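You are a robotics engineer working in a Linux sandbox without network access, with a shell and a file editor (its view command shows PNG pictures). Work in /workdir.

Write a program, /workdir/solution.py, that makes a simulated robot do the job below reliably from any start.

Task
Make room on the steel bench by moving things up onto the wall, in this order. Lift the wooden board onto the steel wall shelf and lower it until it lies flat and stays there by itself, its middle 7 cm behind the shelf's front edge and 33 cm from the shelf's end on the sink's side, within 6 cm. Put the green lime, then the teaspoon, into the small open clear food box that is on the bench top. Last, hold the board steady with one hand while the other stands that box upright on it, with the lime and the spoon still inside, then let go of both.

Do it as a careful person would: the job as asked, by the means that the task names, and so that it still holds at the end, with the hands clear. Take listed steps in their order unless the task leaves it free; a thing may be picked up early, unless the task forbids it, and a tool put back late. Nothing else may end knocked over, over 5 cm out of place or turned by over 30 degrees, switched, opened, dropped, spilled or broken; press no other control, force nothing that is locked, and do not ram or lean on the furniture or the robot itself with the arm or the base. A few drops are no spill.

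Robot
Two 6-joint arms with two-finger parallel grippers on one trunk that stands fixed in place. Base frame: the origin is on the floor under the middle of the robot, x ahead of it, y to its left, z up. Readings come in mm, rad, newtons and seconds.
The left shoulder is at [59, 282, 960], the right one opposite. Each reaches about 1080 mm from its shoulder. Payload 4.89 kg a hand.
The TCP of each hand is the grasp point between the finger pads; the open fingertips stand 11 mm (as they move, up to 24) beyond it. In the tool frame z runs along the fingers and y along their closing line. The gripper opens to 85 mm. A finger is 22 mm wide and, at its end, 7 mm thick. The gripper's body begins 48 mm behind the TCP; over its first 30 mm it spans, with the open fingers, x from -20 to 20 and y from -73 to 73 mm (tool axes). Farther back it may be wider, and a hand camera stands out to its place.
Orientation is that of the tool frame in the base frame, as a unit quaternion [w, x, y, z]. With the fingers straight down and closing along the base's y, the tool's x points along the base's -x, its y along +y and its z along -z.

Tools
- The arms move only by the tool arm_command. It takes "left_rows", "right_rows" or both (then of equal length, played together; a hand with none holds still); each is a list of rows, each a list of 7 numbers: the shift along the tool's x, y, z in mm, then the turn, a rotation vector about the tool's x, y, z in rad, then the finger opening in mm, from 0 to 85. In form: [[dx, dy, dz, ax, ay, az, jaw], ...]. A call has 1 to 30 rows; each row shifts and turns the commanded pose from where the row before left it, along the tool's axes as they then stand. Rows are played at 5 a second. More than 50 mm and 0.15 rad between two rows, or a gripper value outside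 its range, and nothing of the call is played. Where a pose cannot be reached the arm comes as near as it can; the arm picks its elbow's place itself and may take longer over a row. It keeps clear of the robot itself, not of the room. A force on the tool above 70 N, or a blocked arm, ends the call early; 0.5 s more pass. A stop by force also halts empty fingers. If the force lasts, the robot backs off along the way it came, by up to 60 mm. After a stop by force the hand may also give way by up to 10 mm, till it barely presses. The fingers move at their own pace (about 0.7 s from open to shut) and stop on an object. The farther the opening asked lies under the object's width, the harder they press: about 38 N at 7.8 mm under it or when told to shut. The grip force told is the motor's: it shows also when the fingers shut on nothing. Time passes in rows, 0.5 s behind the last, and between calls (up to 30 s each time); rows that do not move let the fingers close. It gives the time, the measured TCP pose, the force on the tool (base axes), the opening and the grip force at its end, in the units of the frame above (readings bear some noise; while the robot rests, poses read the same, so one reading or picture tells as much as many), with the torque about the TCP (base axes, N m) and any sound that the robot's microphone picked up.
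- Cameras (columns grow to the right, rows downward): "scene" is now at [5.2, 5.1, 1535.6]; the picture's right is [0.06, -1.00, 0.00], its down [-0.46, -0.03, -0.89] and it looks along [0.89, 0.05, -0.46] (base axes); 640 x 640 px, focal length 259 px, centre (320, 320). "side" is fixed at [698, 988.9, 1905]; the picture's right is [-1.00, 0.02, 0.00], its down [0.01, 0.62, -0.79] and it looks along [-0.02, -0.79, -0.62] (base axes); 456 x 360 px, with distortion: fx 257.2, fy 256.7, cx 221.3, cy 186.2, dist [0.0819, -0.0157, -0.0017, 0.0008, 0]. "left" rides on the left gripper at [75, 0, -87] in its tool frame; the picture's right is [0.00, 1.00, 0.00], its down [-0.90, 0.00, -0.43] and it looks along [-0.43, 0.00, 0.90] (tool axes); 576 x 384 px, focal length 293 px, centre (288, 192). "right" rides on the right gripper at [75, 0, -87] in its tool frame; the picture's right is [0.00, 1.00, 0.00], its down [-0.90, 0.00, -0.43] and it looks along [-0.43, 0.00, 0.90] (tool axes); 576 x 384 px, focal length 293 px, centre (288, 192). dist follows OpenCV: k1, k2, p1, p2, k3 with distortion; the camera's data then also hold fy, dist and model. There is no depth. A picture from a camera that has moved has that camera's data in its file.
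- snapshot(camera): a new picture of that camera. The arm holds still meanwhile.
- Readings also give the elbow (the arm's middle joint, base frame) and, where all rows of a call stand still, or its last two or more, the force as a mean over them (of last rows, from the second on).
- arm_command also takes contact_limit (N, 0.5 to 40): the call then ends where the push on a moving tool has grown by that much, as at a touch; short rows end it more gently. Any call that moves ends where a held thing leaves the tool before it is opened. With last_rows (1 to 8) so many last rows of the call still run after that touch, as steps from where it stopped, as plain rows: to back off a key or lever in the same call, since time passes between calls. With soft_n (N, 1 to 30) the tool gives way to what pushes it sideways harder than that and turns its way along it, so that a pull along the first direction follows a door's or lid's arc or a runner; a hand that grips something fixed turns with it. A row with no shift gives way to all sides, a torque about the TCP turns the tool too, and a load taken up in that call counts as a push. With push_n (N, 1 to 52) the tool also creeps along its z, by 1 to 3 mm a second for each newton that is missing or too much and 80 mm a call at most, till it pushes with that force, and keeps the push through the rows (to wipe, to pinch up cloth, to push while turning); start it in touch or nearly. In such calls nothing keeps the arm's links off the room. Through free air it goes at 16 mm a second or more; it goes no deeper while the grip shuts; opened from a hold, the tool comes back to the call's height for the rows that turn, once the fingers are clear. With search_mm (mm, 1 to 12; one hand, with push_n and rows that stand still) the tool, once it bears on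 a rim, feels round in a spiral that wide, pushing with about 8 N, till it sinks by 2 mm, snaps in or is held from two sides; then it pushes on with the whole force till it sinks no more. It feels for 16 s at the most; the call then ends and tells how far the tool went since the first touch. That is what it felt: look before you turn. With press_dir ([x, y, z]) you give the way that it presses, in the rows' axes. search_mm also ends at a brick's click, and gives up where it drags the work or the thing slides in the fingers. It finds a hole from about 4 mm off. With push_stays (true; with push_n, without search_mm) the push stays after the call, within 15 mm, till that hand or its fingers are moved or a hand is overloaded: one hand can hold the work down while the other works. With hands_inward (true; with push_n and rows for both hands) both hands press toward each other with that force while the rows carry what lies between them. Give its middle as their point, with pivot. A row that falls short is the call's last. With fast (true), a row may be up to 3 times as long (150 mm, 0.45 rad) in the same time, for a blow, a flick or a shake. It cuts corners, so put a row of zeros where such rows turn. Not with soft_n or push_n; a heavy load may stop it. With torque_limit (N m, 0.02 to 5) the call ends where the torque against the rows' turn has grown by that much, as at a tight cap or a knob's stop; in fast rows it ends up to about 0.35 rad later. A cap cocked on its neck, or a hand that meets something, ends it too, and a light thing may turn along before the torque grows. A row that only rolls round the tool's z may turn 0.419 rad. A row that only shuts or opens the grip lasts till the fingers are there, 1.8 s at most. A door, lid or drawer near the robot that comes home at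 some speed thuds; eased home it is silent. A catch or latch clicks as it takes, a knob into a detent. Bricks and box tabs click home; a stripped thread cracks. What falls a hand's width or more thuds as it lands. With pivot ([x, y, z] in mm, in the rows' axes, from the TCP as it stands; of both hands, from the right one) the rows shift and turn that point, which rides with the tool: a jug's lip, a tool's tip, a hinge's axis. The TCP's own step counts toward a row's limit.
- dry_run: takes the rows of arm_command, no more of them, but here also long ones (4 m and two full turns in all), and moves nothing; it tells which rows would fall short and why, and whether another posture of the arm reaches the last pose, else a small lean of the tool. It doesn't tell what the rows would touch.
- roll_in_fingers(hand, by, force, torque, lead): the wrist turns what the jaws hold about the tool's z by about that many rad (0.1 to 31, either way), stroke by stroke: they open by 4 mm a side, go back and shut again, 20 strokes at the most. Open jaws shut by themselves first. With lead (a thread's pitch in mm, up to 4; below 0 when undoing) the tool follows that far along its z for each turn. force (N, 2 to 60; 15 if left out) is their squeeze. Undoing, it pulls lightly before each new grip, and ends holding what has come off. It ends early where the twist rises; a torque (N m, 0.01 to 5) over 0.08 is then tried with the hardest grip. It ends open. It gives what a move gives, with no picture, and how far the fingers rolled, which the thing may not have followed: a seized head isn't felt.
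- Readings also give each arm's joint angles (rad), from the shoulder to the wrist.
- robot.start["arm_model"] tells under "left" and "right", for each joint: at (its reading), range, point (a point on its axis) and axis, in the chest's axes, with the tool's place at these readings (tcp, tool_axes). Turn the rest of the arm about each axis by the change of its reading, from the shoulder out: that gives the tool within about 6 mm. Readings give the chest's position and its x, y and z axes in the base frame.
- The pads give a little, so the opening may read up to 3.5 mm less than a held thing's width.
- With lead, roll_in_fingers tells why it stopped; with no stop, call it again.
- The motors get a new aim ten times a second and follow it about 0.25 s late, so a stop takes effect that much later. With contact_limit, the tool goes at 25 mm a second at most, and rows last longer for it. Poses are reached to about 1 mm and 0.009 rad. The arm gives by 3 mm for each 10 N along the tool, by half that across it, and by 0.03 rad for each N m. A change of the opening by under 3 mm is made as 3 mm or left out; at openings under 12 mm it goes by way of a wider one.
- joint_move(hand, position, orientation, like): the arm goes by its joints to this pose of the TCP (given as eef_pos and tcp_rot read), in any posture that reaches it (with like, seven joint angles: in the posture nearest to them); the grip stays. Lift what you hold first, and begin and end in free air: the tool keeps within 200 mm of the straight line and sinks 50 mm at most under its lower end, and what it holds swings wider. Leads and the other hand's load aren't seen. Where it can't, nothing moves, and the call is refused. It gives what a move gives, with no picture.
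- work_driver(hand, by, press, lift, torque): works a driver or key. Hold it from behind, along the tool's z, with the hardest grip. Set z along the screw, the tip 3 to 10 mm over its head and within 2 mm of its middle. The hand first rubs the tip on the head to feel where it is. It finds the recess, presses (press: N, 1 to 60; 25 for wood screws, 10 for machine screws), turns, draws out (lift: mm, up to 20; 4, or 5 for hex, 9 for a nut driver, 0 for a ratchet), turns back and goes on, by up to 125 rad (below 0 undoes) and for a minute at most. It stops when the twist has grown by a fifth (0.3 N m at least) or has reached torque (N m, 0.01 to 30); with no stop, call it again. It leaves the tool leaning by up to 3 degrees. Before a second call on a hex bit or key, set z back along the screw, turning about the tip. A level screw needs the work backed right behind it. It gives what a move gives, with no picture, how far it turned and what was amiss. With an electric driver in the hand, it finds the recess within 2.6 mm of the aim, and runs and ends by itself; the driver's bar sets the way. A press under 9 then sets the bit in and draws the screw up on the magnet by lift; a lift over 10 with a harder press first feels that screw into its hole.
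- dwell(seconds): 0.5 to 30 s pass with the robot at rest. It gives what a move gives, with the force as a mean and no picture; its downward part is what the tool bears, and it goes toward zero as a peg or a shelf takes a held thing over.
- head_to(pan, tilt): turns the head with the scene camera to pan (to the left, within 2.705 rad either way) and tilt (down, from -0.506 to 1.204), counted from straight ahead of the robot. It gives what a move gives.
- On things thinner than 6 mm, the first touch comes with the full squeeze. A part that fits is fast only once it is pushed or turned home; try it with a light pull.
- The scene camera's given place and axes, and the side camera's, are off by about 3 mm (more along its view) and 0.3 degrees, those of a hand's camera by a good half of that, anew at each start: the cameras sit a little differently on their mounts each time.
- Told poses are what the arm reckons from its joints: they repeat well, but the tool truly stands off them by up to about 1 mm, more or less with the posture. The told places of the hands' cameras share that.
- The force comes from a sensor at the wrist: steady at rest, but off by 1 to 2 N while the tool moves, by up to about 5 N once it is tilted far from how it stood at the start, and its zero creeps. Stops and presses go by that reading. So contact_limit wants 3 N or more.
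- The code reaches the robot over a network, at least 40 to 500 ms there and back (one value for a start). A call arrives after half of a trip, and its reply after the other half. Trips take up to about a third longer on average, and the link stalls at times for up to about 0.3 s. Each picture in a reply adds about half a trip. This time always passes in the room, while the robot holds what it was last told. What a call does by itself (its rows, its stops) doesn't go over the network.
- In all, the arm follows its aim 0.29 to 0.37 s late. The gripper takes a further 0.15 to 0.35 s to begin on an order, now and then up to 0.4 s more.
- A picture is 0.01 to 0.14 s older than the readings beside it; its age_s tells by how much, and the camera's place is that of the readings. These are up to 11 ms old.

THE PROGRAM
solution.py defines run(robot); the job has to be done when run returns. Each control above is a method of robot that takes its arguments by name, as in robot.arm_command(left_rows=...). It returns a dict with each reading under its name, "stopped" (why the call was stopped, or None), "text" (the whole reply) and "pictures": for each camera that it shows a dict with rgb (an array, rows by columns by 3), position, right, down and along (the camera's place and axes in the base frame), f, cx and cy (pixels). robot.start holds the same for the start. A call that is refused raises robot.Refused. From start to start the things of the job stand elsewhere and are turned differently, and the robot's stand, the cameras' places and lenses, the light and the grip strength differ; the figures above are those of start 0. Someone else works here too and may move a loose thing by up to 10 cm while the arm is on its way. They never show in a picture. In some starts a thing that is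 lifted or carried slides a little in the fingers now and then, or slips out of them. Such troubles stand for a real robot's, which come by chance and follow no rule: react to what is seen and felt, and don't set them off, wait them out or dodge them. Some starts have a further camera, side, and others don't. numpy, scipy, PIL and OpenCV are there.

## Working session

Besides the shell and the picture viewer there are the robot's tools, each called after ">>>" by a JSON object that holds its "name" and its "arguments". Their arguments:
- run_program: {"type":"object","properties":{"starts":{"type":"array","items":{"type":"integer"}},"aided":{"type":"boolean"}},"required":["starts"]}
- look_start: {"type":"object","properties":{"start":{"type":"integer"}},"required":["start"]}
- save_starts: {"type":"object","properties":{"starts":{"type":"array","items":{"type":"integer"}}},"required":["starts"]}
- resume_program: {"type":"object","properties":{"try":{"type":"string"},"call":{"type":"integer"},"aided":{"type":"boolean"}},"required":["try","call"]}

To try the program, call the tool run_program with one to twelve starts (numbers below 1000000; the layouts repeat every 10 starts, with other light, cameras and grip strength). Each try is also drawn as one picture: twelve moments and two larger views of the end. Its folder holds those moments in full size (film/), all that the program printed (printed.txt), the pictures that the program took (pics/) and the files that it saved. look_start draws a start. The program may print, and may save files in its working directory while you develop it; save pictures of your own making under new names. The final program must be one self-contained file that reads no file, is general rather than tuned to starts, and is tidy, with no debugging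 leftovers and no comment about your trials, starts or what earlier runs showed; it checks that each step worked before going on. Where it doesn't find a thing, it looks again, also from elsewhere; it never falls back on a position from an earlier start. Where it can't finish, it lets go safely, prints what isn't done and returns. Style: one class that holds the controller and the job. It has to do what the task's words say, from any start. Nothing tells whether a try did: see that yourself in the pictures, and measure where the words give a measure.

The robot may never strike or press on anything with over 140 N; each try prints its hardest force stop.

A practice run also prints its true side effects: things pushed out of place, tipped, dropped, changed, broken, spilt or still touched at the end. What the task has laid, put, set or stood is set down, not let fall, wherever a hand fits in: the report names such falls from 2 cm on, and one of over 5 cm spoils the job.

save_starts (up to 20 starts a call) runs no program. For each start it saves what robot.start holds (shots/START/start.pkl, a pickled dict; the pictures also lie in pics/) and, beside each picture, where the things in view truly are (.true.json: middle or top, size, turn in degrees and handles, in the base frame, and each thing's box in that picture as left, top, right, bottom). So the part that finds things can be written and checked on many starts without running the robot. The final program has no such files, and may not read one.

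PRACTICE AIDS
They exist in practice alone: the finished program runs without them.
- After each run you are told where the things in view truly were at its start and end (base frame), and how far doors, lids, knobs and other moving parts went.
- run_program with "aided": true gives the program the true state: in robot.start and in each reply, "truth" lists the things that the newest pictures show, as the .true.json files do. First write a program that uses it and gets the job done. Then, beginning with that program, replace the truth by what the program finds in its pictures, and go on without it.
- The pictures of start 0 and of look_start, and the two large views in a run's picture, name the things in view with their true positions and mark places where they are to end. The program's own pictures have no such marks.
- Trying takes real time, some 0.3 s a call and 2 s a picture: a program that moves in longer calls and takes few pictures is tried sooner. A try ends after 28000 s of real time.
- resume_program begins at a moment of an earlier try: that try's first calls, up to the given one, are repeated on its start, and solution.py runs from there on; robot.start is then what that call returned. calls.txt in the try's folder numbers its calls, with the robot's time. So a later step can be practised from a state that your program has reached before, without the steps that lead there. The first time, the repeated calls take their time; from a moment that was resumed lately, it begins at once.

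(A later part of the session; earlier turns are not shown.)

```bash
cd /workdir && cat src/c_control.py src/d_look.py
```

```text
class Job:
    """The controller of both arms, and the job. A step that goes wrong raises RuntimeError."""

    def __init__(self, robot):
        self.robot, self.reading = robot, robot.start
        self.aim = {hand: self.pose(hand) for hand in HANDS}  # the commanded poses
        self.jaw = {hand: OPEN for hand in HANDS}
        self.held = {}  # for a hand that holds a thing: its name, and the tool's pose in its frame
        self.origin = {}  # for a thing that is held: the pose to put it back in after a mishap
        self.place = {}  # the poses of the things of the job, as last seen or left
        self.contents = {}  # the poses, in the box's frame, of the things that are in it
        self.bench = np.eye(4)  # in the middle of the bench's top, x toward the wall
        self.shelf = None  # on the shelf's top at the front corner toward the sink, x toward the wall
        self.clutter = None  # for each cell of the map, how far the nearest of the other things is
        self.surveyed, self.mishaps = False, 0
        x, _, z = self.aim["right"][:3, 3]  # till the furniture is found, the hands venture little beyond their start
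        self.blocks = [((x + 90, -ROOM, 0), (ROOM, ROOM, ROOM)), ((250, -ROOM, 0), (ROOM, ROOM, z - 90))]

    # ------------------------------------------------------------ readings

    def pose(self, hand):
        pose = shift(*self.reading[hand + "_eef_pos"])
        pose[:3, :3] = Rotation.from_quat(np.roll(self.reading[hand + "_tcp_rot"], -1)).as_matrix()
        return pose

    def joints(self, hand):
        return np.delete(self.reading[hand + "_joint angles"], 2)

    def flipped(self, hand):
        return self.joints(hand)[4] < 0

    def width(self, hand):
        return self.reading[hand + "_gripper_width"]

    def squeeze(self, hand):
        return self.reading[hand + "_grasp_force"]

    def force(self, hand):
        return np.array(self.reading[hand + "_wrist_force"])

    def holders(self, name):
        return {hand: grip for hand, (thing, grip) in self.held.items() if thing == name}

    def on_shelf(self, name):
        return name in self.place and self.place[name][2, 3] > self.shelf[2, 3] - 40

    # ------------------------------------------------------------ room to move

    def surroundings(self, balls, skip=None):
        """The gaps between balls and each block of furniture, the clutter and each thing of the job."""
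        points = balls[..., :3]
        local = carried(inv(self.bench), points)
        away = [block_distance(local, *block) for block in self.blocks]
        away += [thing_distance(name, carried(inv(pose), points))
                 for name, pose in self.place.items() if name != skip]
        away += [thing_distance(name, carried(inv(self.place["box"] @ pose), points)) + GIVE[name]
                 for name, pose in self.contents.items() if skip not in (name, "box")]
        if self.clutter is not None:
            cells = np.moveaxis(local - MAP_CORNER, -1, 0) / CELL
            away.append(ndimage.map_coordinates(self.clutter, cells, order=1, mode="nearest"))
        return [(each - balls[..., 3]).min(-1) for each in away]

    def gaps(self, joints, jaw=None, name=None, poses=None, idle=None):
        """All gaps that matter with hands at these joint angles, the named thing moving along at these poses.

        The other arm counts as it stands or, when it is empty, at the idle joint angles.
        """
        possible = np.all([usable(angles) for angles in joints.values()], 0)
        arms = {hand: arm_balls(hand, angles[possible], jaw or self.jaw[hand]) for hand, angles in joints.items()}
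        for hand in set(HANDS) - set(joints):
            arms[hand] = arm_balls(hand, self.joints(hand) if idle is None or hand in self.held else idle, OPEN)
        gaps = [ball_gap(*arms.values()) - ARMS_APART]
        for hand, angles in joints.items():
            trunk, fore, heel, wrist, fingers = (arms[hand][:, part] for part in (TRUNK, FORE, HEEL, HAND, FINGERS))
            tool = np.concatenate([wrist, fingers], 1)
            gaps += [15 + 150 * np.minimum(angles - JOINT_LOW, JOINT_HIGH - angles)[possible].min(-1),
                     ball_gap(tool, np.concatenate([trunk, fore], 1)) - 10, ball_gap(heel, trunk) - 24,
                     body_gap(arms[hand][:, 6:]) - 10]
            gaps += self.surroundings(fingers, name) + self.surroundings(arms[hand][:, :FINGERS.start], name)
        if poses is not None:
            load = carried(poses[possible], thing_balls(name))
            gaps += self.surroundings(load, name) + [body_gap(load)]
            gaps += [ball_gap(load, arms[hand][..., :HAND.start if hand in joints else None, :]) for hand in HANDS]
        result = np.full(possible.shape + (len(gaps),), -np.inf)
        result[possible] = np.stack(gaps, -1)
        return result

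    def strain(self, joints, jaw, name=None):
        """How cramped hands are at these joint angles: 0 with room all round, endless where they can't be."""
        gaps = self.gaps(joints, jaw, name, idle=REST)
        return np.where(gaps.min(-1) > NEAR, (np.clip(FAR - gaps, 0, FAR) ** 2).sum(-1) / FAR, np.inf)

    # ------------------------------------------------------------ moves

    def play(self, ways, **options):
        """Lead hands through equally long lists of poses; tells whether they came to the end."""
        for first in range(0, max(map(len, ways.values())), 30):
            rows = {}
            for hand, way in ways.items():
                poses = np.array([self.aim[hand], *way[first:first + 30]])
                steps = inv(poses[:-1]) @ poses[1:]
                twists = Rotation.from_matrix(steps[:, :3, :3]).as_rotvec()
                rows[hand + "_rows"] = np.c_[steps[:, :3, 3], twists, np.full(len(steps), self.jaw[hand])].tolist()
                self.aim[hand] = poses[-1]
            self.reading = self.robot.arm_command(**rows, **options)
            errors = {hand: mismatch(self.aim[hand], self.pose(hand), 150) for hand in ways}
            short = self.reading["stopped"] or max(errors.values()) > 25
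            for hand in ways:
                if short or (errors[hand] > 4 and hand not in self.held):
                    self.aim[hand] = self.pose(hand)
            if short:
                return False
        return True

    def lead(self, poses_at, pace, **options):
        """Start and end a move gently. poses_at gives the hands' poses at parts of it, from 0 to 1."""
        longest = max(mismatch(way[:-1], way[1:], 330).max() for way in poses_at(np.linspace(0, 1, 41)).values())
        part = np.linspace(0, 1, int(60 * longest / pace) + 3)[1:]
        return self.play(poses_at(part * part * (3 - 2 * part)), **options)

    def glide(self, hand, pose, pace=25, **options):
        start = self.aim[hand]
        return self.lead(lambda part: {hand: between(start, pose, part)}, pace, **options)

    def set_jaw(self, hand, opening):
        if opening != self.jaw[hand]:
            self.jaw[hand] = opening
            self.play({hand: [self.aim[hand]] * 6})

    def travel(self, hand, goal):
        """Take an empty hand round whatever is in the way to these joint angles."""
        for _ in range(3):
            if np.abs(self.joints(hand) - goal).max() < 0.02:
                return
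            way = find_way(self.joints(hand), goal, lambda angles: self.gaps({hand: angles}).min(-1),
                           JOINT_SCALE, JOINT_LOW, JOINT_HIGH)
            if way is None:
                break
            if all(self.swing(hand, a, b) for a, b in zip(way, way[1:])):
                return
        raise RuntimeError(f"the {hand} arm found no way")

    def swing(self, hand, start, end):
        """Move an arm along a straight line of joint angles; tells whether it got there."""
        def by_rows(a, b):
            if not np.array_equal(a, b):
                self.lead(lambda part: {hand: tool_pose(hand, a + part[:, None] * (b - a))}, 45)
            return np.abs(self.joints(hand) - b).max() < 0.15

        line = np.linspace(start, end, 200)
        straight = line[np.abs(line[:, 4]) < STRAIGHT]
        if len(straight) < 2:
            return by_rows(start, end)
        if not by_rows(start, straight[0]):
            return False
        pose = tool_pose(hand, straight[-1])
        self.reading = self.robot.joint_move(
            hand=hand, position=pose[:3, 3].tolist(), like=np.insert(straight[-1], 2, 0).tolist(),
            orientation=np.roll(Rotation.from_matrix(pose[:3, :3]).as_quat(), 1).tolist())
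        self.aim[hand] = self.pose(hand) if self.reading["stopped"] else pose
        return np.abs(self.joints(hand) - straight[-1]).max() < 0.15 and by_rows(straight[-1], end)

    def reach(self, hand, pose, flipped):
        self.travel(hand, joints_for(hand, pose, flipped))
        self.glide(hand, pose)

    def move_held(self, name, poses_at, pace, **options):
        """Move a held thing through the poses that poses_at gives at parts of the move."""
        grips = self.holders(name)
        arrived = self.lead(lambda part: {hand: poses_at(part) @ grips[hand] for hand in grips}, pace, **options)
        self.place[name] = next(self.aim[hand] @ inv(grips[hand]) for hand in grips)
        return arrived

    def shove(self, name, pose, pace=15, **options):
        start = self.place[name]
        return self.move_held(name, lambda part: between(start, pose, part), pace, **options)

    def carry(self, name, goal, tilt=(0, 0)):
        """Carry a held thing round whatever is in the way; tilt bounds the rise of its long axis."""
        grips = self.holders(name)

        def room_at(states):
            poses = posed(states)
            joints = {hand: joints_for(hand, poses @ grips[hand], self.flipped(hand)) for hand in grips}
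            return self.gaps(joints, 22, name, poses).min(-1)

        start, end = state_of(self.place[name]), state_of(goal)
        end[3] = start[3] + wrapped(end[3] - start[3])
        low, high = [-ROOM] * 4 + [tilt[0]], [ROOM] * 4 + [tilt[1]]
        for yaw in (end[3], end[3] - 2 * np.pi * np.sign(end[3] - start[3])):
            way = find_way(start, np.r_[end[:3], yaw, end[4]], room_at, np.array([1, 1, 1, 300, 300]), low, high)
            if way is not None:
                break
        else:
            raise RuntimeError(f"there is no way to carry the {name}")
        for a, b in zip(way, way[1:]):
            if not self.move_held(name, lambda part: posed(a + part[:, None] * (b - a)), 30):
                raise RuntimeError(f"the {name} was not carried all the way")

    # ------------------------------------------------------------ looking

    def snap(self, camera):
        picture = self.robot.snapshot(camera=camera)["pictures"][camera]
        arms = [arm_balls(hand, self.joints(hand), np.clip(self.width(hand), 0, OPEN)) for hand in HANDS]
        return analysed(picture, np.vstack(arms))

    def head_view(self, place):
        x, y, z = place[:3, 3] - HEAD
        self.reading = self.robot.head_to(pan=np.arctan2(y, x), tilt=np.clip(np.arctan2(-z, np.hypot(x, y)), -0.4, 1.1))
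        return [self.snap("scene")]

    def hand_view(self, place, distance, lean=0.38, yaw=0.0):
        """A list with a picture of a place, looking down toward yaw by about lean; empty if no hand gets there."""
        turned, leaning, farther, roll = choices(np.arange(-1.25, 1.3, 0.25), (-0.3, -0.15, 0, 0.15, 0.3, 0.5),
                                                 (0.8, 1, 1.2), np.pi * np.array([0, -0.5, 0.5, 1]))
        poses = shift(*place[:3, 3]) @ turn(2, yaw + turned) @ turn(1, -lean - leaning) @ DOWN \
            @ shift(z=-farther * distance) @ turn(2, roll) @ inv(SIGHT)
        costs = 80 * (lean * np.abs(turned) + np.abs(leaning) + np.abs(farther - 1)) + 30 * (roll != 0)
        totals = np.array([costs + self.strain({hand: joints_for(hand, poses)}, OPEN) + 500 * (hand in self.held)
                           - 0.05 * SIDE[hand] * poses[:, 1, 3] for hand in HANDS])
        which, best = np.unravel_index(totals.argmin(), totals.shape)
        if totals[which, best] > 150:
            return []
        hand = HANDS[which]
        self.rest(OTHER[hand])
        self.set_jaw(hand, OPEN)
        try:
            self.travel(hand, joints_for(hand, poses[best]))
        except RuntimeError:
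            return []
        return [self.snap(hand)]

    def close_views(self, place):
        """Two pictures of a place from above, or from as high as a hand gets on the shelf."""
        lean = 0.3 if place[2, 3] < self.shelf[2, 3] - 40 else 0.7
        aim, toward = shift(z=25) @ place, RANDOM.uniform(-0.3, 0.3)
        return [picture for yaw in (-0.5, 0.5) for picture in self.hand_view(aim, 270, lean, toward + yaw)]

    def sweep(self, x=-170, distance=390, lean=0.38):
        """Pictures from above, all along the bench at this depth from its middle."""
        return [picture for y in np.linspace(-500, 500, 5)
                for picture in self.hand_view(self.bench @ shift(x, y), distance, lean)]

    def furnish(self):
        """Set the blocks that stand for the wall, the bench, and the shelf with its brackets and its load."""
        corner, (depth, length) = carried(inv(self.bench), self.shelf[None, :3, 3])[0], SHELF
        self.blocks = [((BENCH[0] / 2 - 10, -ROOM, -ROOM), (ROOM, ROOM, ROOM)),
                       ((-BENCH[0] / 2, -ROOM, -ROOM), (ROOM, ROOM, 0)),
                       corner + ((-4, 0, -SHELF_LIP), (depth, length, 0)),
                       corner + ((0.4 * depth, 0, -0.6 * depth), (depth, length, 0)),
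                       corner + ((20, GOAL[1] + 290, 0), (depth, length, 130))]

    def find_furniture(self):
        """Find the board, the bench under it and the shelf over that with the head; gives the picture."""
        for y, z in ((0, 1150), (-150, 1200), (150, 1200), (0, 1050)):
            pictures = self.head_view(shift(700, y, z))
            board, sure = best_fit("board", pictures, shift(700, 0, 900), 150)
            bench, clear = best_match("bench", pictures, shift(150) @ shift(*board[:3, 3]), (200, 450),
                                      np.linspace(-0.2, 0.2, 51), 4)
            shelf = find_shelf(pictures[0], bench) if sure > SURE["board"] and clear > SURE["bench"] else None
            if shelf is not None:
                self.place["board"], self.bench, self.shelf = board, bench, shelf
                return pictures
        raise RuntimeError("the board, the bench or the shelf isn't to be seen")

    def survey(self):
        """Find the furniture, the things of the job and whatever else stands on the bench."""
        self.rest(*HANDS)
        head = self.find_furniture()
        self.furnish()
        self.blocks += [((-60, -ROOM, -ROOM), (ROOM, ROOM, self.shelf[2, 3] - self.bench[2, 3])),
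                        ((40 - BENCH[0] / 2, -ROOM, -ROOM), (ROOM, ROOM, 120))]  # where unmapped things may stand
        pictures = self.sweep()
        for y, yaw in ((450, -1.0), (450, -0.5), (400, 0), (350, 0.6), (50, 0.3), (-50, -0.4), (-400, 0.3), (-500, -0.3)):
            pictures += self.hand_view(self.bench @ shift(50, y, 170), 450, 1.13, yaw)

        board, sure = best_fit("board", head + pictures, self.place["board"], 40)
        middle = carried(inv(self.bench), carried(self.shelf, [(0, SHELF[1] / 2, 0)]))[0, 1]
        guess = self.bench @ shift(0, middle, board[2, 3] - self.bench[2, 3])
        bench, clear = best_match("bench", pictures, guess, (30, 110), np.linspace(-0.024, 0.024, 13), 2.5)
        shelf = find_shelf(head[0], bench)
        if sure < SURE["board"] or clear < SURE["bench"] or shelf is None:
            raise RuntimeError("the hands' pictures don't bear out what the head saw")
        self.place["board"], self.bench, self.shelf = board, bench, shelf
        self.place["board"] = self.aligned("board", board)
        self.clutter = map_clutter(head + pictures, self.bench, self.place, least=2) - 40
        self.furnish()
        pictures += head + self.sweep(80, 320, 0.15)  # with the rough map the hands can venture under the shelf
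        for name in ("box", "lime", "spoon"):
            self.locate(name, pictures)
        self.clutter = map_clutter(pictures, self.bench, self.place)
        self.surveyed = True

    def aligned(self, name, pose):
        """Of a thing's two poses that look alike, the one that faces as it last did; the board faces the wall."""
        last = self.bench if name == "board" else self.place.get(name, pose)
        return pose @ turn(2, np.pi) if name != "spoon" and pose[:3, 0] @ last[:3, 0] < 0 else pose

    def bare(self, points):
        """Whether points lie over the bench's top, and beside the board and the box as far as they are on it."""
        flats = [(self.bench, BENCH - 20, -1)]
        flats += [(self.place[name], SIZES[name][:2] + 10, 1) for name in ("board", "box") if not self.on_shelf(name)]
        return np.all([side * block_distance(carried(inv(pose), points)[..., :2], -size / 2, size / 2) > 0
                       for pose, size, side in flats], 0)

    def find(self, name, pictures, near=None):
        """A thing's pose, if the pictures show it: level with and close to near, or else anywhere on the bench."""
        around, half = (self.bench @ shift(-40), BENCH / 2 - (40, 0)) if near is None else (near, (120, 120))
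        if not pictures:
            return None
        if name == "box":
            pose, score = best_match(name, pictures, around @ shift(z=BOX[2]), half, np.arange(0, np.pi, 0.07), 2.5)
            pose = pose @ shift(z=-BOX[2])
        elif name == "spoon":
            middle = shift(z=SPOON[2] / 2)
            pose, score = best_match(name, pictures, around @ middle, half, np.arange(0, 2 * np.pi, 0.07), 2.5, self.bare)
            pose = pose @ inv(middle)
        else:
            pose, score = best_fit(name, pictures, around, 2)
        return self.aligned(name, pose) if score > SURE[name] else None

    def see(self, name, pictures, near=None):
        """Take a thing's place from the pictures; tells whether they show it."""
        pose = self.find(name, pictures, near)
        if pose is not None:
            self.place[name] = pose
        return pose is not None

    def still_there(self, name, hand):
        """Whether a last look from a hand close by finds a thing at its place."""
        pose = self.find(name, [self.snap(hand)], self.place[name])
        return pose is not None and alike(name, pose, self.place[name])

    def locate(self, name, pictures=()):
        """Find a thing: in these pictures, else from above its last place, else anywhere on the bench."""
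        if self.see(name, pictures):
            return
        last = self.place.get(name)
        for near in [] if last is None else [last, self.board_goal()] if name == "board" else [last]:
            if self.see(name, self.close_views(near), near):
                return
        for x in (-170, 20, -230):
            if self.see(name, self.sweep(x) + self.head_view(self.bench)):
                return
        raise RuntimeError(f"the {name} isn't to be seen")

    def see_inside(self, names):
        """Look into the box: note which of these things are in it, and find the others on the bench."""
        missing = list(names)
        for _ in range(2):
            pictures = self.close_views(self.place["box"])
            if not self.see("box", pictures, self.place["box"]) and not self.on_shelf("box"):
                self.locate("box")
                continue
            box = self.place["box"]
            for name in missing[:]:
                pose, score = spoon_in(box, pictures) if name == "spoon" else best_fit(name, pictures, shift(z=4) @ box, 2)
                if score > SURE[name + " inside"] and outside_rim((inv(box) @ pose)[:3, 3]) < -8:
                    self.contents[name] = inv(box) @ pose
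                    self.place.pop(name, None)
                    missing.remove(name)
            if not missing:
                return
        for name in missing:
            self.contents.pop(name, None)
            self.locate(name)

    def take_stock(self):
        """Find all things of the job anew."""
        self.locate("board")
        self.see_inside(("lime", "spoon"))
```

```bash
cd /workdir && cat src/e_job.py
```

```text
    # ------------------------------------------------------------ taking and leaving

    def close(self, hand, name):
        """Shut the fingers on a thing; on the lime only step by step, as a full squeeze would bruise it."""
        for opening in np.arange(53.0, WIDTHS[name][0], -3.5) if name == "lime" else [0.0]:
            self.set_jaw(hand, opening)
            if self.squeeze(hand) > GENTLE:
                break
        self.origin.setdefault(name, self.place[name])
        self.held[hand] = name, inv(self.place[name]) @ self.aim[hand]
        self.check_hold(name)

    def holds(self, hand):
        least, most = WIDTHS[self.held[hand][0]]
        return least < self.width(hand) < most and self.squeeze(hand) > 2

    def check_hold(self, name):
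        for hand in self.holders(name):
            if not self.holds(hand):
                raise RuntimeError(f"the {hand} hand doesn't hold the {name}")

    def release(self, hand):
        """Open the fingers and draw them clear of what they held."""
        name, _ = self.held.pop(hand)
        if not self.holders(name):
            del self.origin[name]
        self.set_jaw(hand, LOOSE[name])
        self.withdraw(hand, name)

    def withdraw(self, hand, name):
        start = self.aim[hand]
        ways = np.array([start @ BEHIND] if name == "board" else
                        [ABOVE @ start, start @ BEHIND, shift(z=40) @ start @ BEHIND, shift(z=45) @ start])
        strain = self.strain({hand: joints_for(hand, ways, self.flipped(hand))}, self.jaw[hand], name)
        self.glide(hand, ways[np.argmin(strain + 10 * np.arange(len(ways)))], 20)

    def rest(self, *hands):
        for hand in hands:
            if hand not in self.held:
                self.travel(hand, REST)

    def visit(self, hand, poses, flipped, jaw, name=None):
        """The strain of coming down to these tool poses."""
        return sum(self.strain({hand: joints_for(hand, step @ poses, flipped)}, jaw, name)
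                   for step in (np.eye(4), shift(z=40)))

    def varied(self, costs):
        """Costs that are the more left to chance the more has gone wrong, so that a failed plan isn't repeated."""
        return costs + RANDOM.uniform(0, min(12 * self.mishaps, 50), len(costs))

    def plan(self, name, grips, grip_costs, goals, goal_costs, hands=HANDS):
        """The cost, hand, wrist posture, grip and goal of the easiest way to move a thing."""
        best = (np.inf, None, None, None, None)
        for hand, flipped in itertools.product(hands, (False, True)):
            poses = self.place[name] @ grips
            taking = self.varied(grip_costs) + 25 * flipped + self.visit(hand, poses, flipped, SPREAD[name])
            taking += self.strain({hand: joints_for(hand, ABOVE @ poses, flipped)}, SPREAD[name])
            start, end = joints_for(hand, poses, flipped), joints_for(hand, goals[:, None] @ grips, flipped)
            turning = 4 * (end[..., 5] - start[:, 5]) ** 2
            least = taking + goal_costs[:, None] + np.where(usable(end), np.nan_to_num(turning), np.inf)
            for batch in np.array_split(np.argsort(least, None), 1 + least.size // 400):
                goal, grip = np.unravel_index(batch, least.shape)
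                if not least[goal[0], grip[0]] < 0.8 * best[0]:
                    break
                total = least[goal, grip] + self.visit(hand, goals[goal] @ grips[grip], flipped, LOOSE[name], name)
                k = total.argmin()
                if total[k] < best[0]:
                    best = total[k], hand, flipped, grips[grip[k]], goals[goal[k]]
        return best

    def take(self, name, planner):
        """Pick a thing up as the planner says, planning anew when it turns out to lie elsewhere."""
        confirmed = False
        for _ in range(4):
            cost, hand, flipped, grip, goal = planner()
            if not np.isfinite(cost):
                raise RuntimeError(f"no hand can take the {name} where it has to go")
            self.rest(OTHER[hand])
            self.set_jaw(hand, SPREAD[name])
            expected = self.place[name]
            self.reach(hand, ABOVE @ expected @ grip, flipped)
            if self.glide(hand, CLOSE_ABOVE @ expected @ grip, 12, contact_limit=8) \
                    and (confirmed or self.still_there(name, hand)) \
                    and self.glide(hand, shift(z=6 * (name == "spoon")) @ expected @ grip, 10, contact_limit=6):
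                break
            self.glide(hand, ABOVE @ expected @ grip)
            self.locate(name)
            confirmed = alike(name, expected, self.place[name])
        else:
            raise RuntimeError(f"the fingers didn't get round the {name}")
        if name == "spoon":
            self.feel_bench(hand)
        self.close(hand, name)
        self.shove(name, shift(z=25) @ self.place[name], 8)
        self.check_hold(name)
        return hand, goal

    def feel_bench(self, hand):
        """Lower the open fingers until they are just over the bench."""
        free = self.force(hand)[2]
        self.glide(hand, shift(z=-14) @ self.aim[hand], 1.2, contact_limit=3)
        pressed = max(self.force(hand)[2] - free, 0)
        self.glide(hand, shift(z=1.5 + 0.1 * pressed) @ self.aim[hand])

    def carry_over(self, name, goal, height):
        self.carry(name, shift(z=height) @ goal, sorted((state_of(self.place[name])[4], state_of(goal)[4])))
        self.check_hold(name)

    def lower(self, name, goal, reserve):
        """Lower a held thing to its goal, and by the reserve farther, until it bears."""
        if self.shove(name, shift(z=8) @ goal, 8, contact_limit=6):
            self.shove(name, shift(z=-reserve) @ goal, 2, contact_limit=3)
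        if self.place[name][2, 3] > goal[2, 3] + 16:
            raise RuntimeError(f"the {name} met something on its way down")
        self.place[name] = goal

    def set_down(self, name, goal):
        """Carry a held thing to its goal on the bench or the board, and lower it until it bears."""
        self.carry_over(name, goal, 25)
        self.lower(name, goal, 12 if name == "box" else 2)

    def let_go(self):
        """After a mishap: put what is still held back where it came from, and free the hands."""
        for name in sorted(self.origin, key=lambda name: name == "board"):
            origin = self.origin[name]
            try:
                if any(map(self.holds, self.holders(name))) and mismatch(origin, self.place[name], 100) > 5:
                    self.lay_board_back(origin) if name == "board" else self.set_down(name, origin)
            except RuntimeError:
                self.shove(name, shift(z=origin[2, 3] - self.place[name][2, 3]) @ self.place[name], 8, contact_limit=6)
            for hand in self.holders(name):
                self.release(hand)
            self.place[name] = origin

    # ------------------------------------------------------------ the board

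    def board_goal(self):
        return self.shelf @ shift(*GOAL)

    def board_within(self, distance):
        return self.shelf is not None and apart(self.place["board"], self.board_goal())[0] < distance

    def plan_pinch(self, hand, grips, costs, stops, partner=None):
        """The cost, grip and wrist posture that suit all these poses of the board, beside the partner's joint angles."""
        poses = stops[:, None] @ grips
        poses = np.concatenate([poses, poses[[0, -1]] @ BEHIND])
        totals = []
        for flipped in (False, True):
            joints = {hand: joints_for(hand, poses, flipped)}
            if partner is not None:
                joints[OTHER[hand]] = np.broadcast_to(partner[[*range(len(stops)), 0, -1], None], joints[hand].shape)
            totals.append(self.varied(costs) + 25 * flipped + self.strain(joints, SPREAD["board"], "board").sum(0))
        flipped, best = np.unravel_index(np.argmin(totals), (2, len(grips)))
        return totals[flipped][best], grips[best], bool(flipped)

    def pinch(self, hand, cost, grip, flipped):
        """Take the board by an edge; unless the other hand has it, after a last look from close by."""
        if not np.isfinite(cost):
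            raise RuntimeError(f"the {hand} hand can't get at the board")
        self.set_jaw(hand, SPREAD["board"])
        pose = self.place["board"] @ grip
        self.reach(hand, pose @ BEHIND, flipped)
        if not self.holders("board") and not self.still_there("board", hand):
            raise RuntimeError("the board isn't where it was")
        self.glide(hand, pose, 12, contact_limit=10)
        if apart(self.aim[hand], pose)[0] > 10:
            self.withdraw(hand, "board")
            raise RuntimeError("the fingers met something on their way to the board")
        self.close(hand, "board")

    def landing(self):
        """The board's poses in front of the shelf, and with its far end on the shelf."""
        edge = self.board_goal() @ shift(-GOAL[0])
        return edge @ shift(-BOARD[0] / 2 - 35, 0, 35), edge @ shift(-55)

    def plan_lift(self, board):
        """The right hand's pinch on the board's front edge, and the left hand's on its side."""
        stops = np.array([board, tipped(board, 0.1), tipped(board, TIP), *self.landing(), self.board_goal()])
        front = _, grip, flipped = self.plan_pinch("right", *front_grips(), stops)
        return front, self.plan_pinch("left", *side_grips(25), stops[2:5], joints_for("right", stops[2:5] @ grip, flipped))

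    def liftable(self, board):
        return all(np.isfinite(cost) for cost, _, _ in self.plan_lift(board))

    def drag_board(self):
        """Drag the board by the fingertips to where it stands out over the bench's edge and both hands can get at it."""
        y = state_of(inv(self.bench) @ self.place["board"])[1] + np.array([0, 30, -30, 60, -60, 90, -90, 120, -120])
        spots = self.bench @ shift(BOARD[0] / 2 - BENCH[0] / 2 - OVERHANG, y)
        gaps = np.stack(self.surroundings(carried(spots, thing_balls("board")), "board")[len(self.blocks):], -1)
        goal = next((spot for spot in spots[gaps.min(-1) > 5] if self.liftable(spot) and self.liftable(shift(y=-8) @ spot)),
                    None)
        if goal is None:
            raise RuntimeError("there is no place from which the board could be lifted")
        cost, hand, flipped, press, _ = self.plan("board", shift(z=8) @ presses()[0], presses()[1], goal[None], np.zeros(1))
        if not np.isfinite(cost):
            raise RuntimeError("no hand can drag the board")
        self.rest(OTHER[hand])
        self.set_jaw(hand, SPREAD["board"])
        self.reach(hand, ABOVE @ self.place["board"] @ press, flipped)
        self.glide(hand, self.place["board"] @ press, 10, contact_limit=6)
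        self.glide(hand, shift(z=-22) @ self.aim[hand], 1.2, contact_limit=18)
        self.glide(hand, goal @ inv(self.place["board"]) @ self.aim[hand], 8)
        self.glide(hand, ABOVE @ self.aim[hand])
        self.place["board"] = goal
        self.locate("board")

    def lift_board(self):
        """One hand tips the board up so that the other can get under its side; both lift it to the shelf."""
        self.rest(*HANDS)
        flat, (before, resting) = self.place["board"], self.landing()
        front, side = self.plan_lift(flat)
        self.pinch("right", *front)
        if not self.move_held("board", lambda part: tipped(flat, TIP * part), 14):
            raise RuntimeError("the board could not be tipped up")
        self.check_hold("board")
        self.pinch("left", *side)
        self.shove("board", CLEAR @ self.place["board"], 10)
        self.check_hold("board")
        self.carry("board", before, (-TIP, 0.3))
        self.check_hold("board")
        if not self.shove("board", shift(z=30) @ resting, 20):
            raise RuntimeError("the board didn't get over the shelf")
        self.shove("board", shift(z=-18) @ resting, 2, contact_limit=4)
        self.check_hold("board")
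        self.release("left")
        self.slide_board()

    def slide_board(self):
        """With the board's far end on the shelf, slide it to its goal and lower its front edge until it lies flat."""
        goal = self.board_goal()
        for _ in range(3):
            if self.shove("board", tipped(goal, 12 / BOARD[0]), 15):
                break
        if not self.shove("board", tipped(goal, -14 / BOARD[0]), 2, contact_limit=4):
            self.shelf[2, 3] = (self.place["board"] @ shift(-BOARD[0] / 2))[2, 3]
        self.place["board"] = self.board_goal()
        self.release("right")

    def lay_board_back(self, flat):
        """Undo the lifting and the tipping of the board."""
        angle = np.clip(-state_of(self.place["board"])[4], 0, TIP)
        if mismatch(self.place["board"], tipped(flat, angle), 180) > 15:
            angle = TIP
            self.carry("board", CLEAR @ tipped(flat, TIP), (-TIP, 0.3))
        self.shove("board", tipped(flat, angle), 6)
        if len(self.holders("board")) == 2:
            self.release("left")
        self.move_held("board", lambda part: tipped(flat, angle * (1 - part)), 14)

    def shelve_board(self):
        """Lift the board to the shelf, and see that it has come to lie at its goal."""
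        if not self.on_shelf("board"):
            if not self.liftable(self.place["board"]):
                return self.drag_board()
            self.lift_board()
            self.locate("board")
        if self.on_shelf("board") and not self.board_within(35):
            self.rest(*HANDS)
            stops = np.array([self.place["board"], self.board_goal()])
            self.pinch("right", *self.plan_pinch("right", *front_grips(), stops))
            self.slide_board()
            self.locate("board")

    # ------------------------------------------------------------ the lime, the spoon and the box

    def places_in_box(self, name):
        """Poses in which to let go of the lime or the spoon, and their costs."""
        if name == "lime":
            along, yaw, lift = choices((-24, -12, 12, 24), np.pi / 2 * np.array([-1.15, -1, -0.85, 0.85, 1, 1.15]),
                                       (0, 8))
            poses = shift(along, 0, 3 + lift) @ turn(2, yaw)
            away = np.sign(self.place["box"][:2, 0] @ (self.place["box"][:2, 3] - ARM_BASE[:2]))
            return self.place["box"] @ poses, 2 * (24 - away * along) + 2 * lift
        end, yaw, slope, along, across, height = choices(
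            (0, np.pi), (-0.2, 0, 0.2), (0.25, 0.4, 0.55, 0.7), (45, 60), (-10, 0, 10), (4, 10, 16))
        poses = self.place["box"] @ turn(2, end) @ shift(along, across, height) @ turn(2, yaw) @ turn(1, slope) \
            @ shift(-SPOON[0] / 2, 0, -5)
        gaps = np.stack(self.surroundings(carried(poses, thing_balls("spoon")), "spoon"), -1)
        costs = 2 * (poses[:, 2, 3] - self.place["box"][2, 3]) + 4 * np.clip(6 - gaps[:, len(self.blocks):], 0, 6).sum(-1)
        costs[gaps.min(-1) < -1] = np.inf
        few = np.argsort(costs)[:80]
        return poses[few], costs[few]

    def plan_put(self, name):
        return self.plan(name, *(lime_grips() if name == "lime" else spoon_grips()), *self.places_in_box(name))

    def put_in_box(self, name):
        self.ready_box([thing for thing in ("lime", "spoon") if thing not in self.contents])
        hand, goal = self.take(name, lambda: self.plan_put(name))
        self.carry_over(name, goal, BOX[2])
        if not self.still_there("box", hand):
            inside = inv(self.place["box"]) @ goal
            self.carry_over(name, self.origin[name], BOX[2])
            self.locate("box")
            self.rest(OTHER[hand])
            goal = self.place["box"] @ inside
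            self.carry_over(name, goal, BOX[2])
        self.lower(name, goal, 0)
        self.release(hand)
        self.see_inside([*self.contents, name])
        if name not in self.contents:
            raise RuntimeError(f"the {name} isn't in the box")

    def plan_stand(self):
        x, y, yaw = choices((-85, -60, -35), (-40, -15), np.arange(-np.pi, np.pi, np.pi / 8))
        goals = self.place["board"] @ shift(x, y, BOARD[2]) @ turn(2, yaw)
        costs = 0.4 * np.abs(x + 35) + 0.2 * np.abs(y) + 10 * np.abs(np.sin(yaw))
        return self.plan("box", *box_grips(), goals, costs, ["right"])

    def handy(self, box, things):
        """Whether these things can be put in, and the box then be lifted to the board, from this place."""
        kept, self.place["box"] = self.place["box"], box
        limit = 2 * EASY if self.contents else EASY
        easy = abs(box[1, 3]) < 130 + 100 * bool(self.contents) and self.plan_stand()[0] < limit \
            and all(self.plan_put(name)[0] < 2 * limit for name in things)
        self.place["box"] = kept
        return easy

    def ready_box(self, things):
        """Unless the box is handy for these things, stand it on a free part of the bench between the arms."""
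        if self.on_shelf("box") or self.handy(self.place["box"], things):
            return
        x, y, yaw = choices(np.arange(-170, 40, 40), np.arange(-120, 121, 40), np.arange(-np.pi / 2, 1.5, np.pi / 6))
        spots = self.bench @ shift(x, y - self.bench[1, 3]) @ turn(2, yaw)
        gaps = np.stack(self.surroundings(carried(spots, thing_balls("box")), "box")[len(self.blocks):], -1)
        costs = 2 * np.clip(90 - gaps.min(-1), 0, None) + np.hypot(spots[:, 0, 3] - 520, spots[:, 1, 3]) / 2 \
            + 30 * np.abs(yaw - 0.5)
        spot = next((spots[k] for k in np.argsort(costs)[:12] if self.handy(spots[k], things)), spots[costs.argmin()])
        if apart(spot, self.place["box"])[0] < 15 and self.contents:
            return
        goals = np.array([spot, spot @ turn(2, np.pi)])
        hand, goal = self.take("box", lambda: self.plan("box", *box_grips(), goals, np.zeros(2)))
        self.set_down("box", goal)
        self.release(hand)
        self.see_inside(self.contents)

    def stand_box(self):
        self.ready_box([])
        cost, _, flipped, grip, goal = self.plan_stand()
        if not np.isfinite(cost):
            raise RuntimeError("the box can't be lifted to the board from where it stands")
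        partner = joints_for("right", np.array([self.place["box"], goal]) @ grip, flipped)
        self.rest("right")
        self.pinch("left", *self.plan_pinch("left", *side_grips(-130), np.array([self.place["board"]] * 2), partner))
        _, goal = self.take("box", self.plan_stand)
        self.set_down("box", goal)
        self.check_hold("board")
        self.release("right")
        self.release("left")
        self.take_stock()

    # ------------------------------------------------------------ the job

    def steps_left(self):
        """The steps that aren't known to be done, in their order: what each is to do, and how."""
        steps = (("look the bench over", self.survey, self.surveyed),
                 ("lay the board in its place on the shelf", self.shelve_board, self.board_within(52)),
                 ("put the lime into the box", partial(self.put_in_box, "lime"), "lime" in self.contents),
                 ("put the teaspoon into the box", partial(self.put_in_box, "spoon"), "spoon" in self.contents),
                 ("stand the box on the board", self.stand_box, self.on_shelf("box")))
        return [(words, step) for words, step, done in steps if not done]

    def run(self):
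        in_doubt = False
        for _ in range(ROUNDS):
            try:
                if in_doubt:
                    self.let_go()
                    if self.surveyed:
                        self.take_stock()
                    in_doubt = False
                if not self.steps_left():
                    break
                self.steps_left()[0][1]()
            except (RuntimeError, self.robot.Refused) as mishap:
                print(f"Mishap: {mishap}.")
                self.mishaps, in_doubt = self.mishaps + 1, True
        try:
            self.let_go()
            self.rest(*HANDS)
        except (RuntimeError, self.robot.Refused) as mishap:
            print(f"The arms are not back at rest: {mishap}.")
        left = [words for words, _ in self.steps_left()]
        print("Not done: " + "; ".join(left) + "." if left else "Not confirmed." if in_doubt else "Done.")


def run(robot):
    Job(robot).run()
```

```bash
cd /workdir && cat dev/aided.py dev/fake.py dev/fakes dev/replay.py dev/clutters.py dev/sub.py dev/lg dev/build.py; ls runs
```

```text
# ======== dev only
import time as _time, traceback as _tb
_LOG = []
def log(*a):
    _LOG.append(' '.join(str(np.round(x, 2)) if isinstance(x, (np.ndarray, float)) else str(x) for x in a))
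    open('log.txt', 'w').write('\n'.join(_LOG) + '\n')
np.set_printoptions(suppress=True, linewidth=200)
TRUE = {'board': 'wooden board', 'lime': 'lime', 'box': 'food box', 'spoon': 'teaspoon'}

class Traced(Job):
    def state(self, hand):
        r = self.reading
        return f"{hand} p{np.round(r[hand+'_eef_pos'])} q{self.joints(hand).round(2)} F{r[hand+'_wrist_force']} M{r[hand+'_moment']} w{r[hand+'_gripper_width']} g{r[hand+'_grasp_force']}"
    def play(self, ways, **o):
        ok = super().play(ways, **o)
        snd = [l for l in self.reading.get('text', '').split('\n') if 'sound' in l.lower() or 'hear' in l.lower()]
        if not ok and not self.reading['stopped']: snd += [l[:200] for l in self.reading.get('text', '').split('\n') if 'short' in l]
        press = [l for l in self.reading.get('text', '').split('\n') if l.startswith('hardest press')]
        if press and press != getattr(self, 'press', None): self.press = press; snd += press
        log(f"   t{self.reading['clock']} n{max(map(len, ways.values()))} {'' if ok else 'SHORT'} {self.reading['stopped'] or ''} {snd or ''}", ' | '.join(self.state(h) for h in ways))
        return ok
    def plan(self, name, *a, **k):
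        t = _time.process_time(); b = super().plan(name, *a, **k)
        log(' plan', name, float(b[0]), b[1], b[2], *(() if b[3] is None else ('grip', b[3][:3, 3], 'z', b[3][:3, 2], 'x', b[3][:3, 0], 'goal', state_of(b[4]))), 'cpu', _time.process_time() - t)
        return b
    def plan_pinch(self, hand, *a, **k):
        c, g, f = super().plan_pinch(hand, *a, **k); log(' pinch', hand, float(c), f, g[:3, 3], 'z', g[:3, 2], 'x', g[:3, 0]); return c, g, f
    def swing(self, hand, a, b):
        ok = super().swing(hand, a, b)
        if not ok: log(' SWING MISSED', a, b, self.joints(hand))
        return ok
def _traced(n):
    f = getattr(Job, n)
    def g(self, *a, **k):
        log(n, *[x if isinstance(x, str) else state_of(x) for x in a if isinstance(x, str) or getattr(x, 'shape', 0) == (4, 4)])
        return f(self, *a, **k)
    setattr(Traced, n, g)
for _n in 'lift_board slide_board put_in_box ready_box stand_box release close carry lower take pinch feel_bench let_go take_stock locate see_inside drag_board lay_board_back still_there'.split():
    if hasattr(Job, _n): _traced(_n)

def true_pose(name, pictures):
    t = next((p['truth'][TRUE[name]] for p in pictures[::-1] if TRUE[name] in p.get('truth', {})), None)
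    if t is None: return None
    return posed([*t['centre'], np.radians(t['yaw'])]) @ shift(z=-SIZES[name][2] / 2)
def _err(name, pose, pictures):
    t = true_pose(name, pictures) if name in TRUE else None
    if t is None: return state_of(pose)[:4]
    d = state_of(pose) - state_of(t); d[3] = np.degrees(wrapped(d[3], 2 * np.pi if name == 'spoon' else np.pi))
    if name in ('box', 'spoon'): d[2] = 0
    return 'err ' + str(d[:4].round().astype(int))
_match, _fit, _spoon = best_match, best_fit, spoon_in
def best_match(name, pictures, *a):
    p, s = _match(name, pictures, *a)
    if not _quiet: log(' match', name, len(pictures), float(s), _err(name, p, pictures))
    return p, s
def best_fit(name, pictures, *a):
    p, s = _fit(name, pictures, *a); log(' fit', name, len(pictures), float(s), _err(name, p, pictures)); return p, s
_quiet = []
def spoon_in(box, pictures):
    _quiet.append(1); p, s = _spoon(box, pictures); _quiet.clear(); log(' inside spoon', len(pictures), float(s), _err('spoon', p, pictures)); return p, s
_print = print
def print(*a, **k): log('PRINT', *a); _print(*a, **k)

class Recorded(Traced):
    """keeps every picture with its context, for work on the vision"""
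    shots = []
    def snap(self, camera):
        r = self.robot.snapshot(camera=camera); keep = self.robot.snapshot; self.robot.snapshot = lambda camera: r
        try: p = super().snap(camera)
        finally: self.robot.snapshot = keep
        import inspect
        p.update(truth={t['name']: t for t in r.get('truth', [])}, camera=camera, by=[f.function for f in inspect.stack()[1:12] if f.function not in ('g', '<lambda>', '<listcomp>')], place=dict(self.place), held={h: v[0] for h, v in self.held.items()}, clock=self.reading['clock'], inside=list(self.contents),
                 arms={h: (self.joints(h), self.width(h)) for h in HANDS}, bench=self.bench)
        self.shots.append({k: v for k, v in p.items() if k not in ('free', 'light', 'board', 'lime', 'plain')})
        log(' view', len(self.shots) - 1, camera, p['position'].round(), p['along'].round(2))
        return p
    def survey(self):
        super().survey(); log('surveyed bench', state_of(self.bench)[:4], 'shelf', state_of(self.shelf)[:3])
    def run(self):
        try: super().run()
        finally:
            import pickle; pickle.dump(self.shots, open('shots.pkl', 'wb'))

def run(robot):
    try: DEV(robot).run()
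    except Exception:
        log(_tb.format_exc()); print(_tb.format_exc()[-150:])
"""Kinematic stand-in for the robot, to try the planners offline."""
import sys,pickle,os,subprocess,time
os.chdir('/workdir'); subprocess.run([sys.executable,'dev/build.py','Recorded',f'/tmp/fk{os.getpid()}.py'])
exec(open(f'/tmp/fk{os.getpid()}.py').read())
class Fake:
    class Refused(Exception): pass
    def __init__(s,n,jitter=None):
        d=pickle.load(open(f'/workdir/shots/{n}/start.pkl','rb')); s.r={k:v for k,v in d.items() if k!='pictures'}
        s.truth=list(pickle.load(open(f'/workdir/runs/006_start{100+n%10}/data.pkl','rb'))['truth'].values())
        s.n=n%10; s.r['truth']=s.truth; s.start=dict(s.r); s.q={h:np.delete(d[h+'_joint angles'],2) for h in HANDS}; s.T={h:tool_pose(h,s.q[h]) for h in HANDS}; s.job=None
    def arm_command(s,contact_limit=None,**rows):
        for k,R in rows.items():
            h=k.split('_')[0]; assert len(R)<=30
            for r in R:
                assert np.linalg.norm(r[:3])<=50 and np.linalg.norm(r[3:6])<=0.15,r
                st=shift(*r[:3]); st[:3,:3]=Rotation.from_rotvec(r[3:6]).as_matrix(); s.T[h]=s.T[h]@st
                globals()["STRAIGHT"]=0; c=[joints_for(h,s.T[h],f) for f in (False,True)]; globals()["STRAIGHT"]=0.22; q=min(c,key=lambda q:np.nan_to_num(np.abs(q-s.q[h]).max(),nan=9))
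                if not np.abs(q-s.q[h]).max()<0.45: log('JUMP',h,q,s.q[h])
                s.q[h]=q
            s.r[h+'_eef_pos']=s.T[h][:3,3].round(1).tolist(); s.r[h+'_tcp_rot']=np.roll(Rotation.from_matrix(s.T[h][:3,:3]).as_quat(),1).round(4).tolist()
            s.r[h+'_joint angles']=np.insert(s.q[h],2,0).tolist(); s.r[h+'_gripper_width']=r[6]
        s.r['clock']=round(s.r['clock']+0.2*len(R)+0.7,1)
        return dict(s.r)
    def joint_move(s,hand,position,orientation,like):
        s.q[hand]=np.delete(like,2); s.T[hand]=tool_pose(hand,s.q[hand]); s.r[hand+'_eef_pos']=position; s.r[hand+'_tcp_rot']=orientation; s.r[hand+'_joint angles']=like
        return dict(s.r)
    def head_to(s,pan,tilt): return dict(s.r)
class Off(Traced):
    def holds(s,h): return True
    def squeeze(s,h): return 20
    def snap(s,c):
        if c!='scene': T=s.pose(c)@SIGHT; log('view',c,(T[:3,3]-s.bench[:3,3]).round(),T[:3,2])
        return {'truth':{t['name']:t for t in s.robot.truth}}
    def see(s,n,pictures,near=None):
        if pictures and n not in s.place: s.place[n]=true_pose(n,pictures)
        return bool(pictures)
    def still_there(s,n,h): return True
    def see_inside(s,names):
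        s.close_views(s.place['box'])
        for n in names:
            if n in s.place and outside_rim((inv(s.place['box'])@s.place[n])[:3,3])<0: s.contents[n]=inv(s.place['box'])@s.place.pop(n)
    def find_furniture(s):
        p=[s.snap('scene')]; x,y,z=p[0]['truth']['wall shelf top']['top']; s.shelf=shift(x-146,y-500,z); s.bench=shift(x-146,y,900)
        s.place['board']=s.aligned('board',true_pose('board',p)); G=globals()
        G['best_fit']=lambda *a:(s.place['board'],1); G['best_match']=lambda *a:(s.bench,1); G['find_shelf']=lambda *a:s.shelf
        G['map_clutter']=lambda *a,**k:np.load(f'/tmp/clutter{s.robot.n}.npy')
        return p
    def survey(s):
        super().survey()
        if SEED:
            rng=np.random.default_rng(SEED)
            for n in ('board','lime','spoon','box'):
                for _ in range(50):
                    p=shift(*rng.uniform(-70,70,2))@s.place[n]@turn(2,rng.uniform(-3,3)*(0.07 if n=='board' else 1))
                    g=np.array(s.surroundings(carried(p,thing_balls(n)),n)[len(s.blocks):])
                    loc=(inv(s.bench)@p)[:2,3]
                    if g.min()>25 and loc[0]>-230 and abs(loc[1])<540: s.place[n]=p; break
if __name__=='__main__':
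    os.makedirs(f'/tmp/fake/{os.getpid()}',exist_ok=True); os.chdir(f'/tmp/fake/{os.getpid()}')
    SEED=int(os.environ.get('SEED',0))
    for n in map(int,sys.argv[1:]):
        _LOG.clear(); t=time.time(); r=Fake(n); j=Off(r)
        try: j.run(); res='ok'
        except RuntimeError as e: res='FAIL '+str(e)
        os.replace('log.txt',f'../log{n}.txt')
        print(n,res,'clock',r.r['clock'],'cpu',round(time.time()-t,1),'takes',sum(l.startswith('take ') for l in _LOG),'mishaps',j.mishaps, 'views',sum(l.startswith('view') for l in _LOG),'jumps',sum('JUMP' in l for l in _LOG),'missed',sum('MISSED' in l for l in _LOG),flush=True)
#!/bin/bash
cd /workdir; export OMP_NUM_THREADS=1
python dev/fake.py 0 1 2 3 4 > /tmp/o1.txt 2>&1 & python dev/fake.py 5 6 7 8 9 > /tmp/o2.txt 2>&1; wait; cat /tmp/o1.txt /tmp/o2.txt
import sys,time; sys.path.insert(0,'/workdir/dev')
from data import *
g=src(); globals().update({k:v for k,v in g.items() if not k.startswith('__')})
np.set_printoptions(suppress=True,precision=2,linewidth=200)
def job_at(S,k,clutter=True):
    p=S[k]; j=Job.__new__(Job); j.reading={}; j.held={}; j.origin={}; j.contents={}; j.mishaps=0
    for h,(q,w) in p['arms'].items(): j.reading[h+'_joint angles']=np.insert(q,2,0); j.reading[h+'_gripper_width']=w
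    j.jaw={h:85. for h in HANDS}; j.place=dict(p['place']); j.bench=p['bench']; j.shelf=shift(*shelf_of(S)); j.furnish(); j.clutter=None
    if clutter:
        V=[prep(g,x) for x in S if 'survey' in x['by']]; j.clutter=map_clutter(V,j.bench,S[len(V)]['place'])
    return j
import sys,time; sys.path.insert(0,'/workdir/dev')
from data import *
g=src(); globals().update({k:v for k,v in g.items() if not k.startswith('__')})
for k in map(int,sys.argv[1:]):
    S=[prep(g,p) for p in load(k) if 'survey' in p['by']]; sh=shelf_of(S)
    B=shift(sh[0],sh[1]+500,900); places={n:next(truth(g,n,p) for p in S if TRUE[n] in p['truth']) for n in TRUE}
    np.save(f'/tmp/clutter{k%10}.npy',map_clutter(S,B,places))
def sub(path, old, new, count=1):
    path='/workdir/src/'+{'a':'a_geometry','b':'b_grips','v':'bb_vision','c':'c_control','d':'d_look','e':'e_job'}[path]+'.py' if len(path)==1 else path
    s=open(path).read(); assert old in s,(path,old); open(path,'w').write(s.replace(old,new,count))
def cut(path, start, end, new):
    path='/workdir/src/'+{'a':'a_geometry','b':'b_grips','v':'bb_vision','c':'c_control','d':'d_look','e':'e_job'}[path]+'.py' if len(path)==1 else path
    s=open(path).read(); a=s.index(start); b=s.index(end,a) if end else len(s); open(path,'w').write(s[:a]+new+s[b:])
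#!/bin/bash
# compact view of a run's log
sed 's/right/R/g; s/left/L/g; s/\. / /g; s/  */ /g; s/: the force on the tool changed.*as the tool got/ CONTACT/; s/ q\[[^]]*\]//g' "$@" | cut -c1-260
import sys,glob
mode=sys.argv[1]
s=''.join(open(f).read() for f in sorted(glob.glob('/workdir/src/*.py')))
if mode!='final': s+=open('/workdir/dev/aided.py').read()+f'\nDEV = {mode}\n'
open(sys.argv[2] if len(sys.argv)>2 else '/workdir/solution.py','w').write(s)
002_start0
003_start10
003_start19
003_start20
003_start29
003_start30
003_start9
004_start20
005_start20
006_start100
006_start101
006_start102
006_start103
006_start104
006_start105
006_start106
006_start107
006_start108
006_start109
007_start101
007_start103
008_start106
009_start106
010_start106
011_start106
012_start106
013_start110
013_start111
013_start112
013_start113
013_start114
013_start115
013_start116
013_start117
013_start118
013_start119
014_start112
015_start112
016_start111
016_start112
016_start114
016_start115
016_start117
016_start118
017_start122
017_start129
018_start122
```

```bash
cd /workdir && cat dev/data.py; ls -la runs/018_start122 runs/017_start122 runs/017_start129; grep -v "^   t\| plan \|^ view" runs/018_start122/log.txt | cut -c1-120 | head -60
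```

```text
import pickle,glob,numpy as np,cv2,os
def runs():
    d={}
    for f in sorted(glob.glob('/workdir/runs/*/shots.pkl')):
        if int(f.split('/')[3][:3])>=13: d[f.split('/')[3]]=f
    return d
def load(k):
    f=[v for n,v in runs().items() if n.endswith(str(k))][-1]
    return pickle.load(open(f,'rb'))
def sheet(ims,path='/tmp/a.png',cols=3,w=400):
    ims=[cv2.resize(i if i.ndim==3 else np.dstack([i]*3),(w,int(w*i.shape[0]/i.shape[1])),interpolation=cv2.INTER_AREA) for i in ims]
    h=max(i.shape[0] for i in ims); ims=[np.pad(i,((0,h-i.shape[0]),(0,2),(0,0))) for i in ims]
    ims+= [np.zeros_like(ims[0])]*(-len(ims)%cols)
    cv2.imwrite(path,np.vstack([np.hstack(ims[k:k+cols]) for k in range(0,len(ims),cols)])[...,::-1])
def src():
    g={}
    exec(''.join(open(f).read() for f in sorted(glob.glob('/workdir/src/*.py'))),g); return g
TRUE = {'board': 'wooden board', 'lime': 'lime', 'box': 'food box', 'spoon': 'teaspoon'}
def truth(g,name,p):
    t=p['truth'].get(TRUE[name])
    if t is None: return None
    size={'board':g['BOARD'],'lime':g['LIME'],'box':g['BOX'],'spoon':g['SPOON']}[name]
    yaw=np.radians(t['yaw'])
    if name=='board': yaw=g['wrapped'](yaw,np.pi)
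    rise=-np.radians(t['tilt']) if name=='board' and t['tilt']>5 else 0
    return g['posed']([*t['centre'],yaw,rise])@g['shift'](z=-size[2]/2)
def starts():
    return sorted({int(n.split('start')[1]) for n in runs()})
def prep(g,p):
    balls=np.vstack([g['arm_balls'](h,q,np.clip(w,0,85)) for h,(q,w) in p['arms'].items()])
    return g['analysed'](p,balls)
def shelf_of(S):
    x,y,z=next(p['truth']['wall shelf top']['top'] for p in S if 'wall shelf top' in p['truth']); return np.array([x-146,y-500,z])
runs/017_start122:
total 29408
drwxr-xr-x  4 agent agent     4096 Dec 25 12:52 .
drwxr-xr-x 49 agent agent     4096 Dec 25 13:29 ..
-rw-r--r--  1 agent agent     3647 Jan  1  1970 calls.txt
drwxr-xr-x  2 agent agent     4096 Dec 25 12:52 film
-rw-r--r--  1 agent agent  1156528 Jan  1  1970 film.png
-rw-r--r--  1 agent agent    24587 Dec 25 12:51 log.txt
drwxr-xr-x  2 agent agent     4096 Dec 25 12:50 pics
-rw-r--r--  1 agent agent      748 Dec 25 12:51 printed.txt
-rw-r--r--  1 agent agent 28816531 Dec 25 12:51 shots.pkl
-rw-r--r--  1 agent agent    77978 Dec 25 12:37 solution.py

runs/017_start129:
total 123612
drwxr-xr-x  4 agent agent      4096 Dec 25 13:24 .
drwxr-xr-x 49 agent agent      4096 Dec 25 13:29 ..
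-rw-r--r--  1 agent agent     14914 Jan  1  1970 calls.txt
drwxr-xr-x  2 agent agent      4096 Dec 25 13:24 film
-rw-r--r--  1 agent agent   1147202 Jan  1  1970 film.png
-rw-r--r--  1 agent agent     73565 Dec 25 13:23 log.txt
drwxr-xr-x  2 agent agent     12288 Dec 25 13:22 pics
-rw-r--r--  1 agent agent       547 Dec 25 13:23 printed.txt
-rw-r--r--  1 agent agent 125224855 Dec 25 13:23 shots.pkl
-rw-r--r--  1 agent agent     77978 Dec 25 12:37 solution.py

runs/018_start122:
total 1148
drwxr-xr-x  3 agent agent    4096 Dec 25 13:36 .
drwxr-xr-x 49 agent agent    4096 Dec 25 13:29 ..
-rw-r--r--  1 agent agent    1974 Jan  1  1970 calls.txt
drwxr-xr-x  2 agent agent    4096 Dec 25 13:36 film
-rw-r--r--  1 agent agent 1079288 Jan  1  1970 film.png
-rw-r--r--  1 agent agent     888 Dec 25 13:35 printed.txt
-rw-r--r--  1 agent agent   73677 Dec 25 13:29 solution.pygrep: runs/018_start122/log.txt: No such file or directory
```

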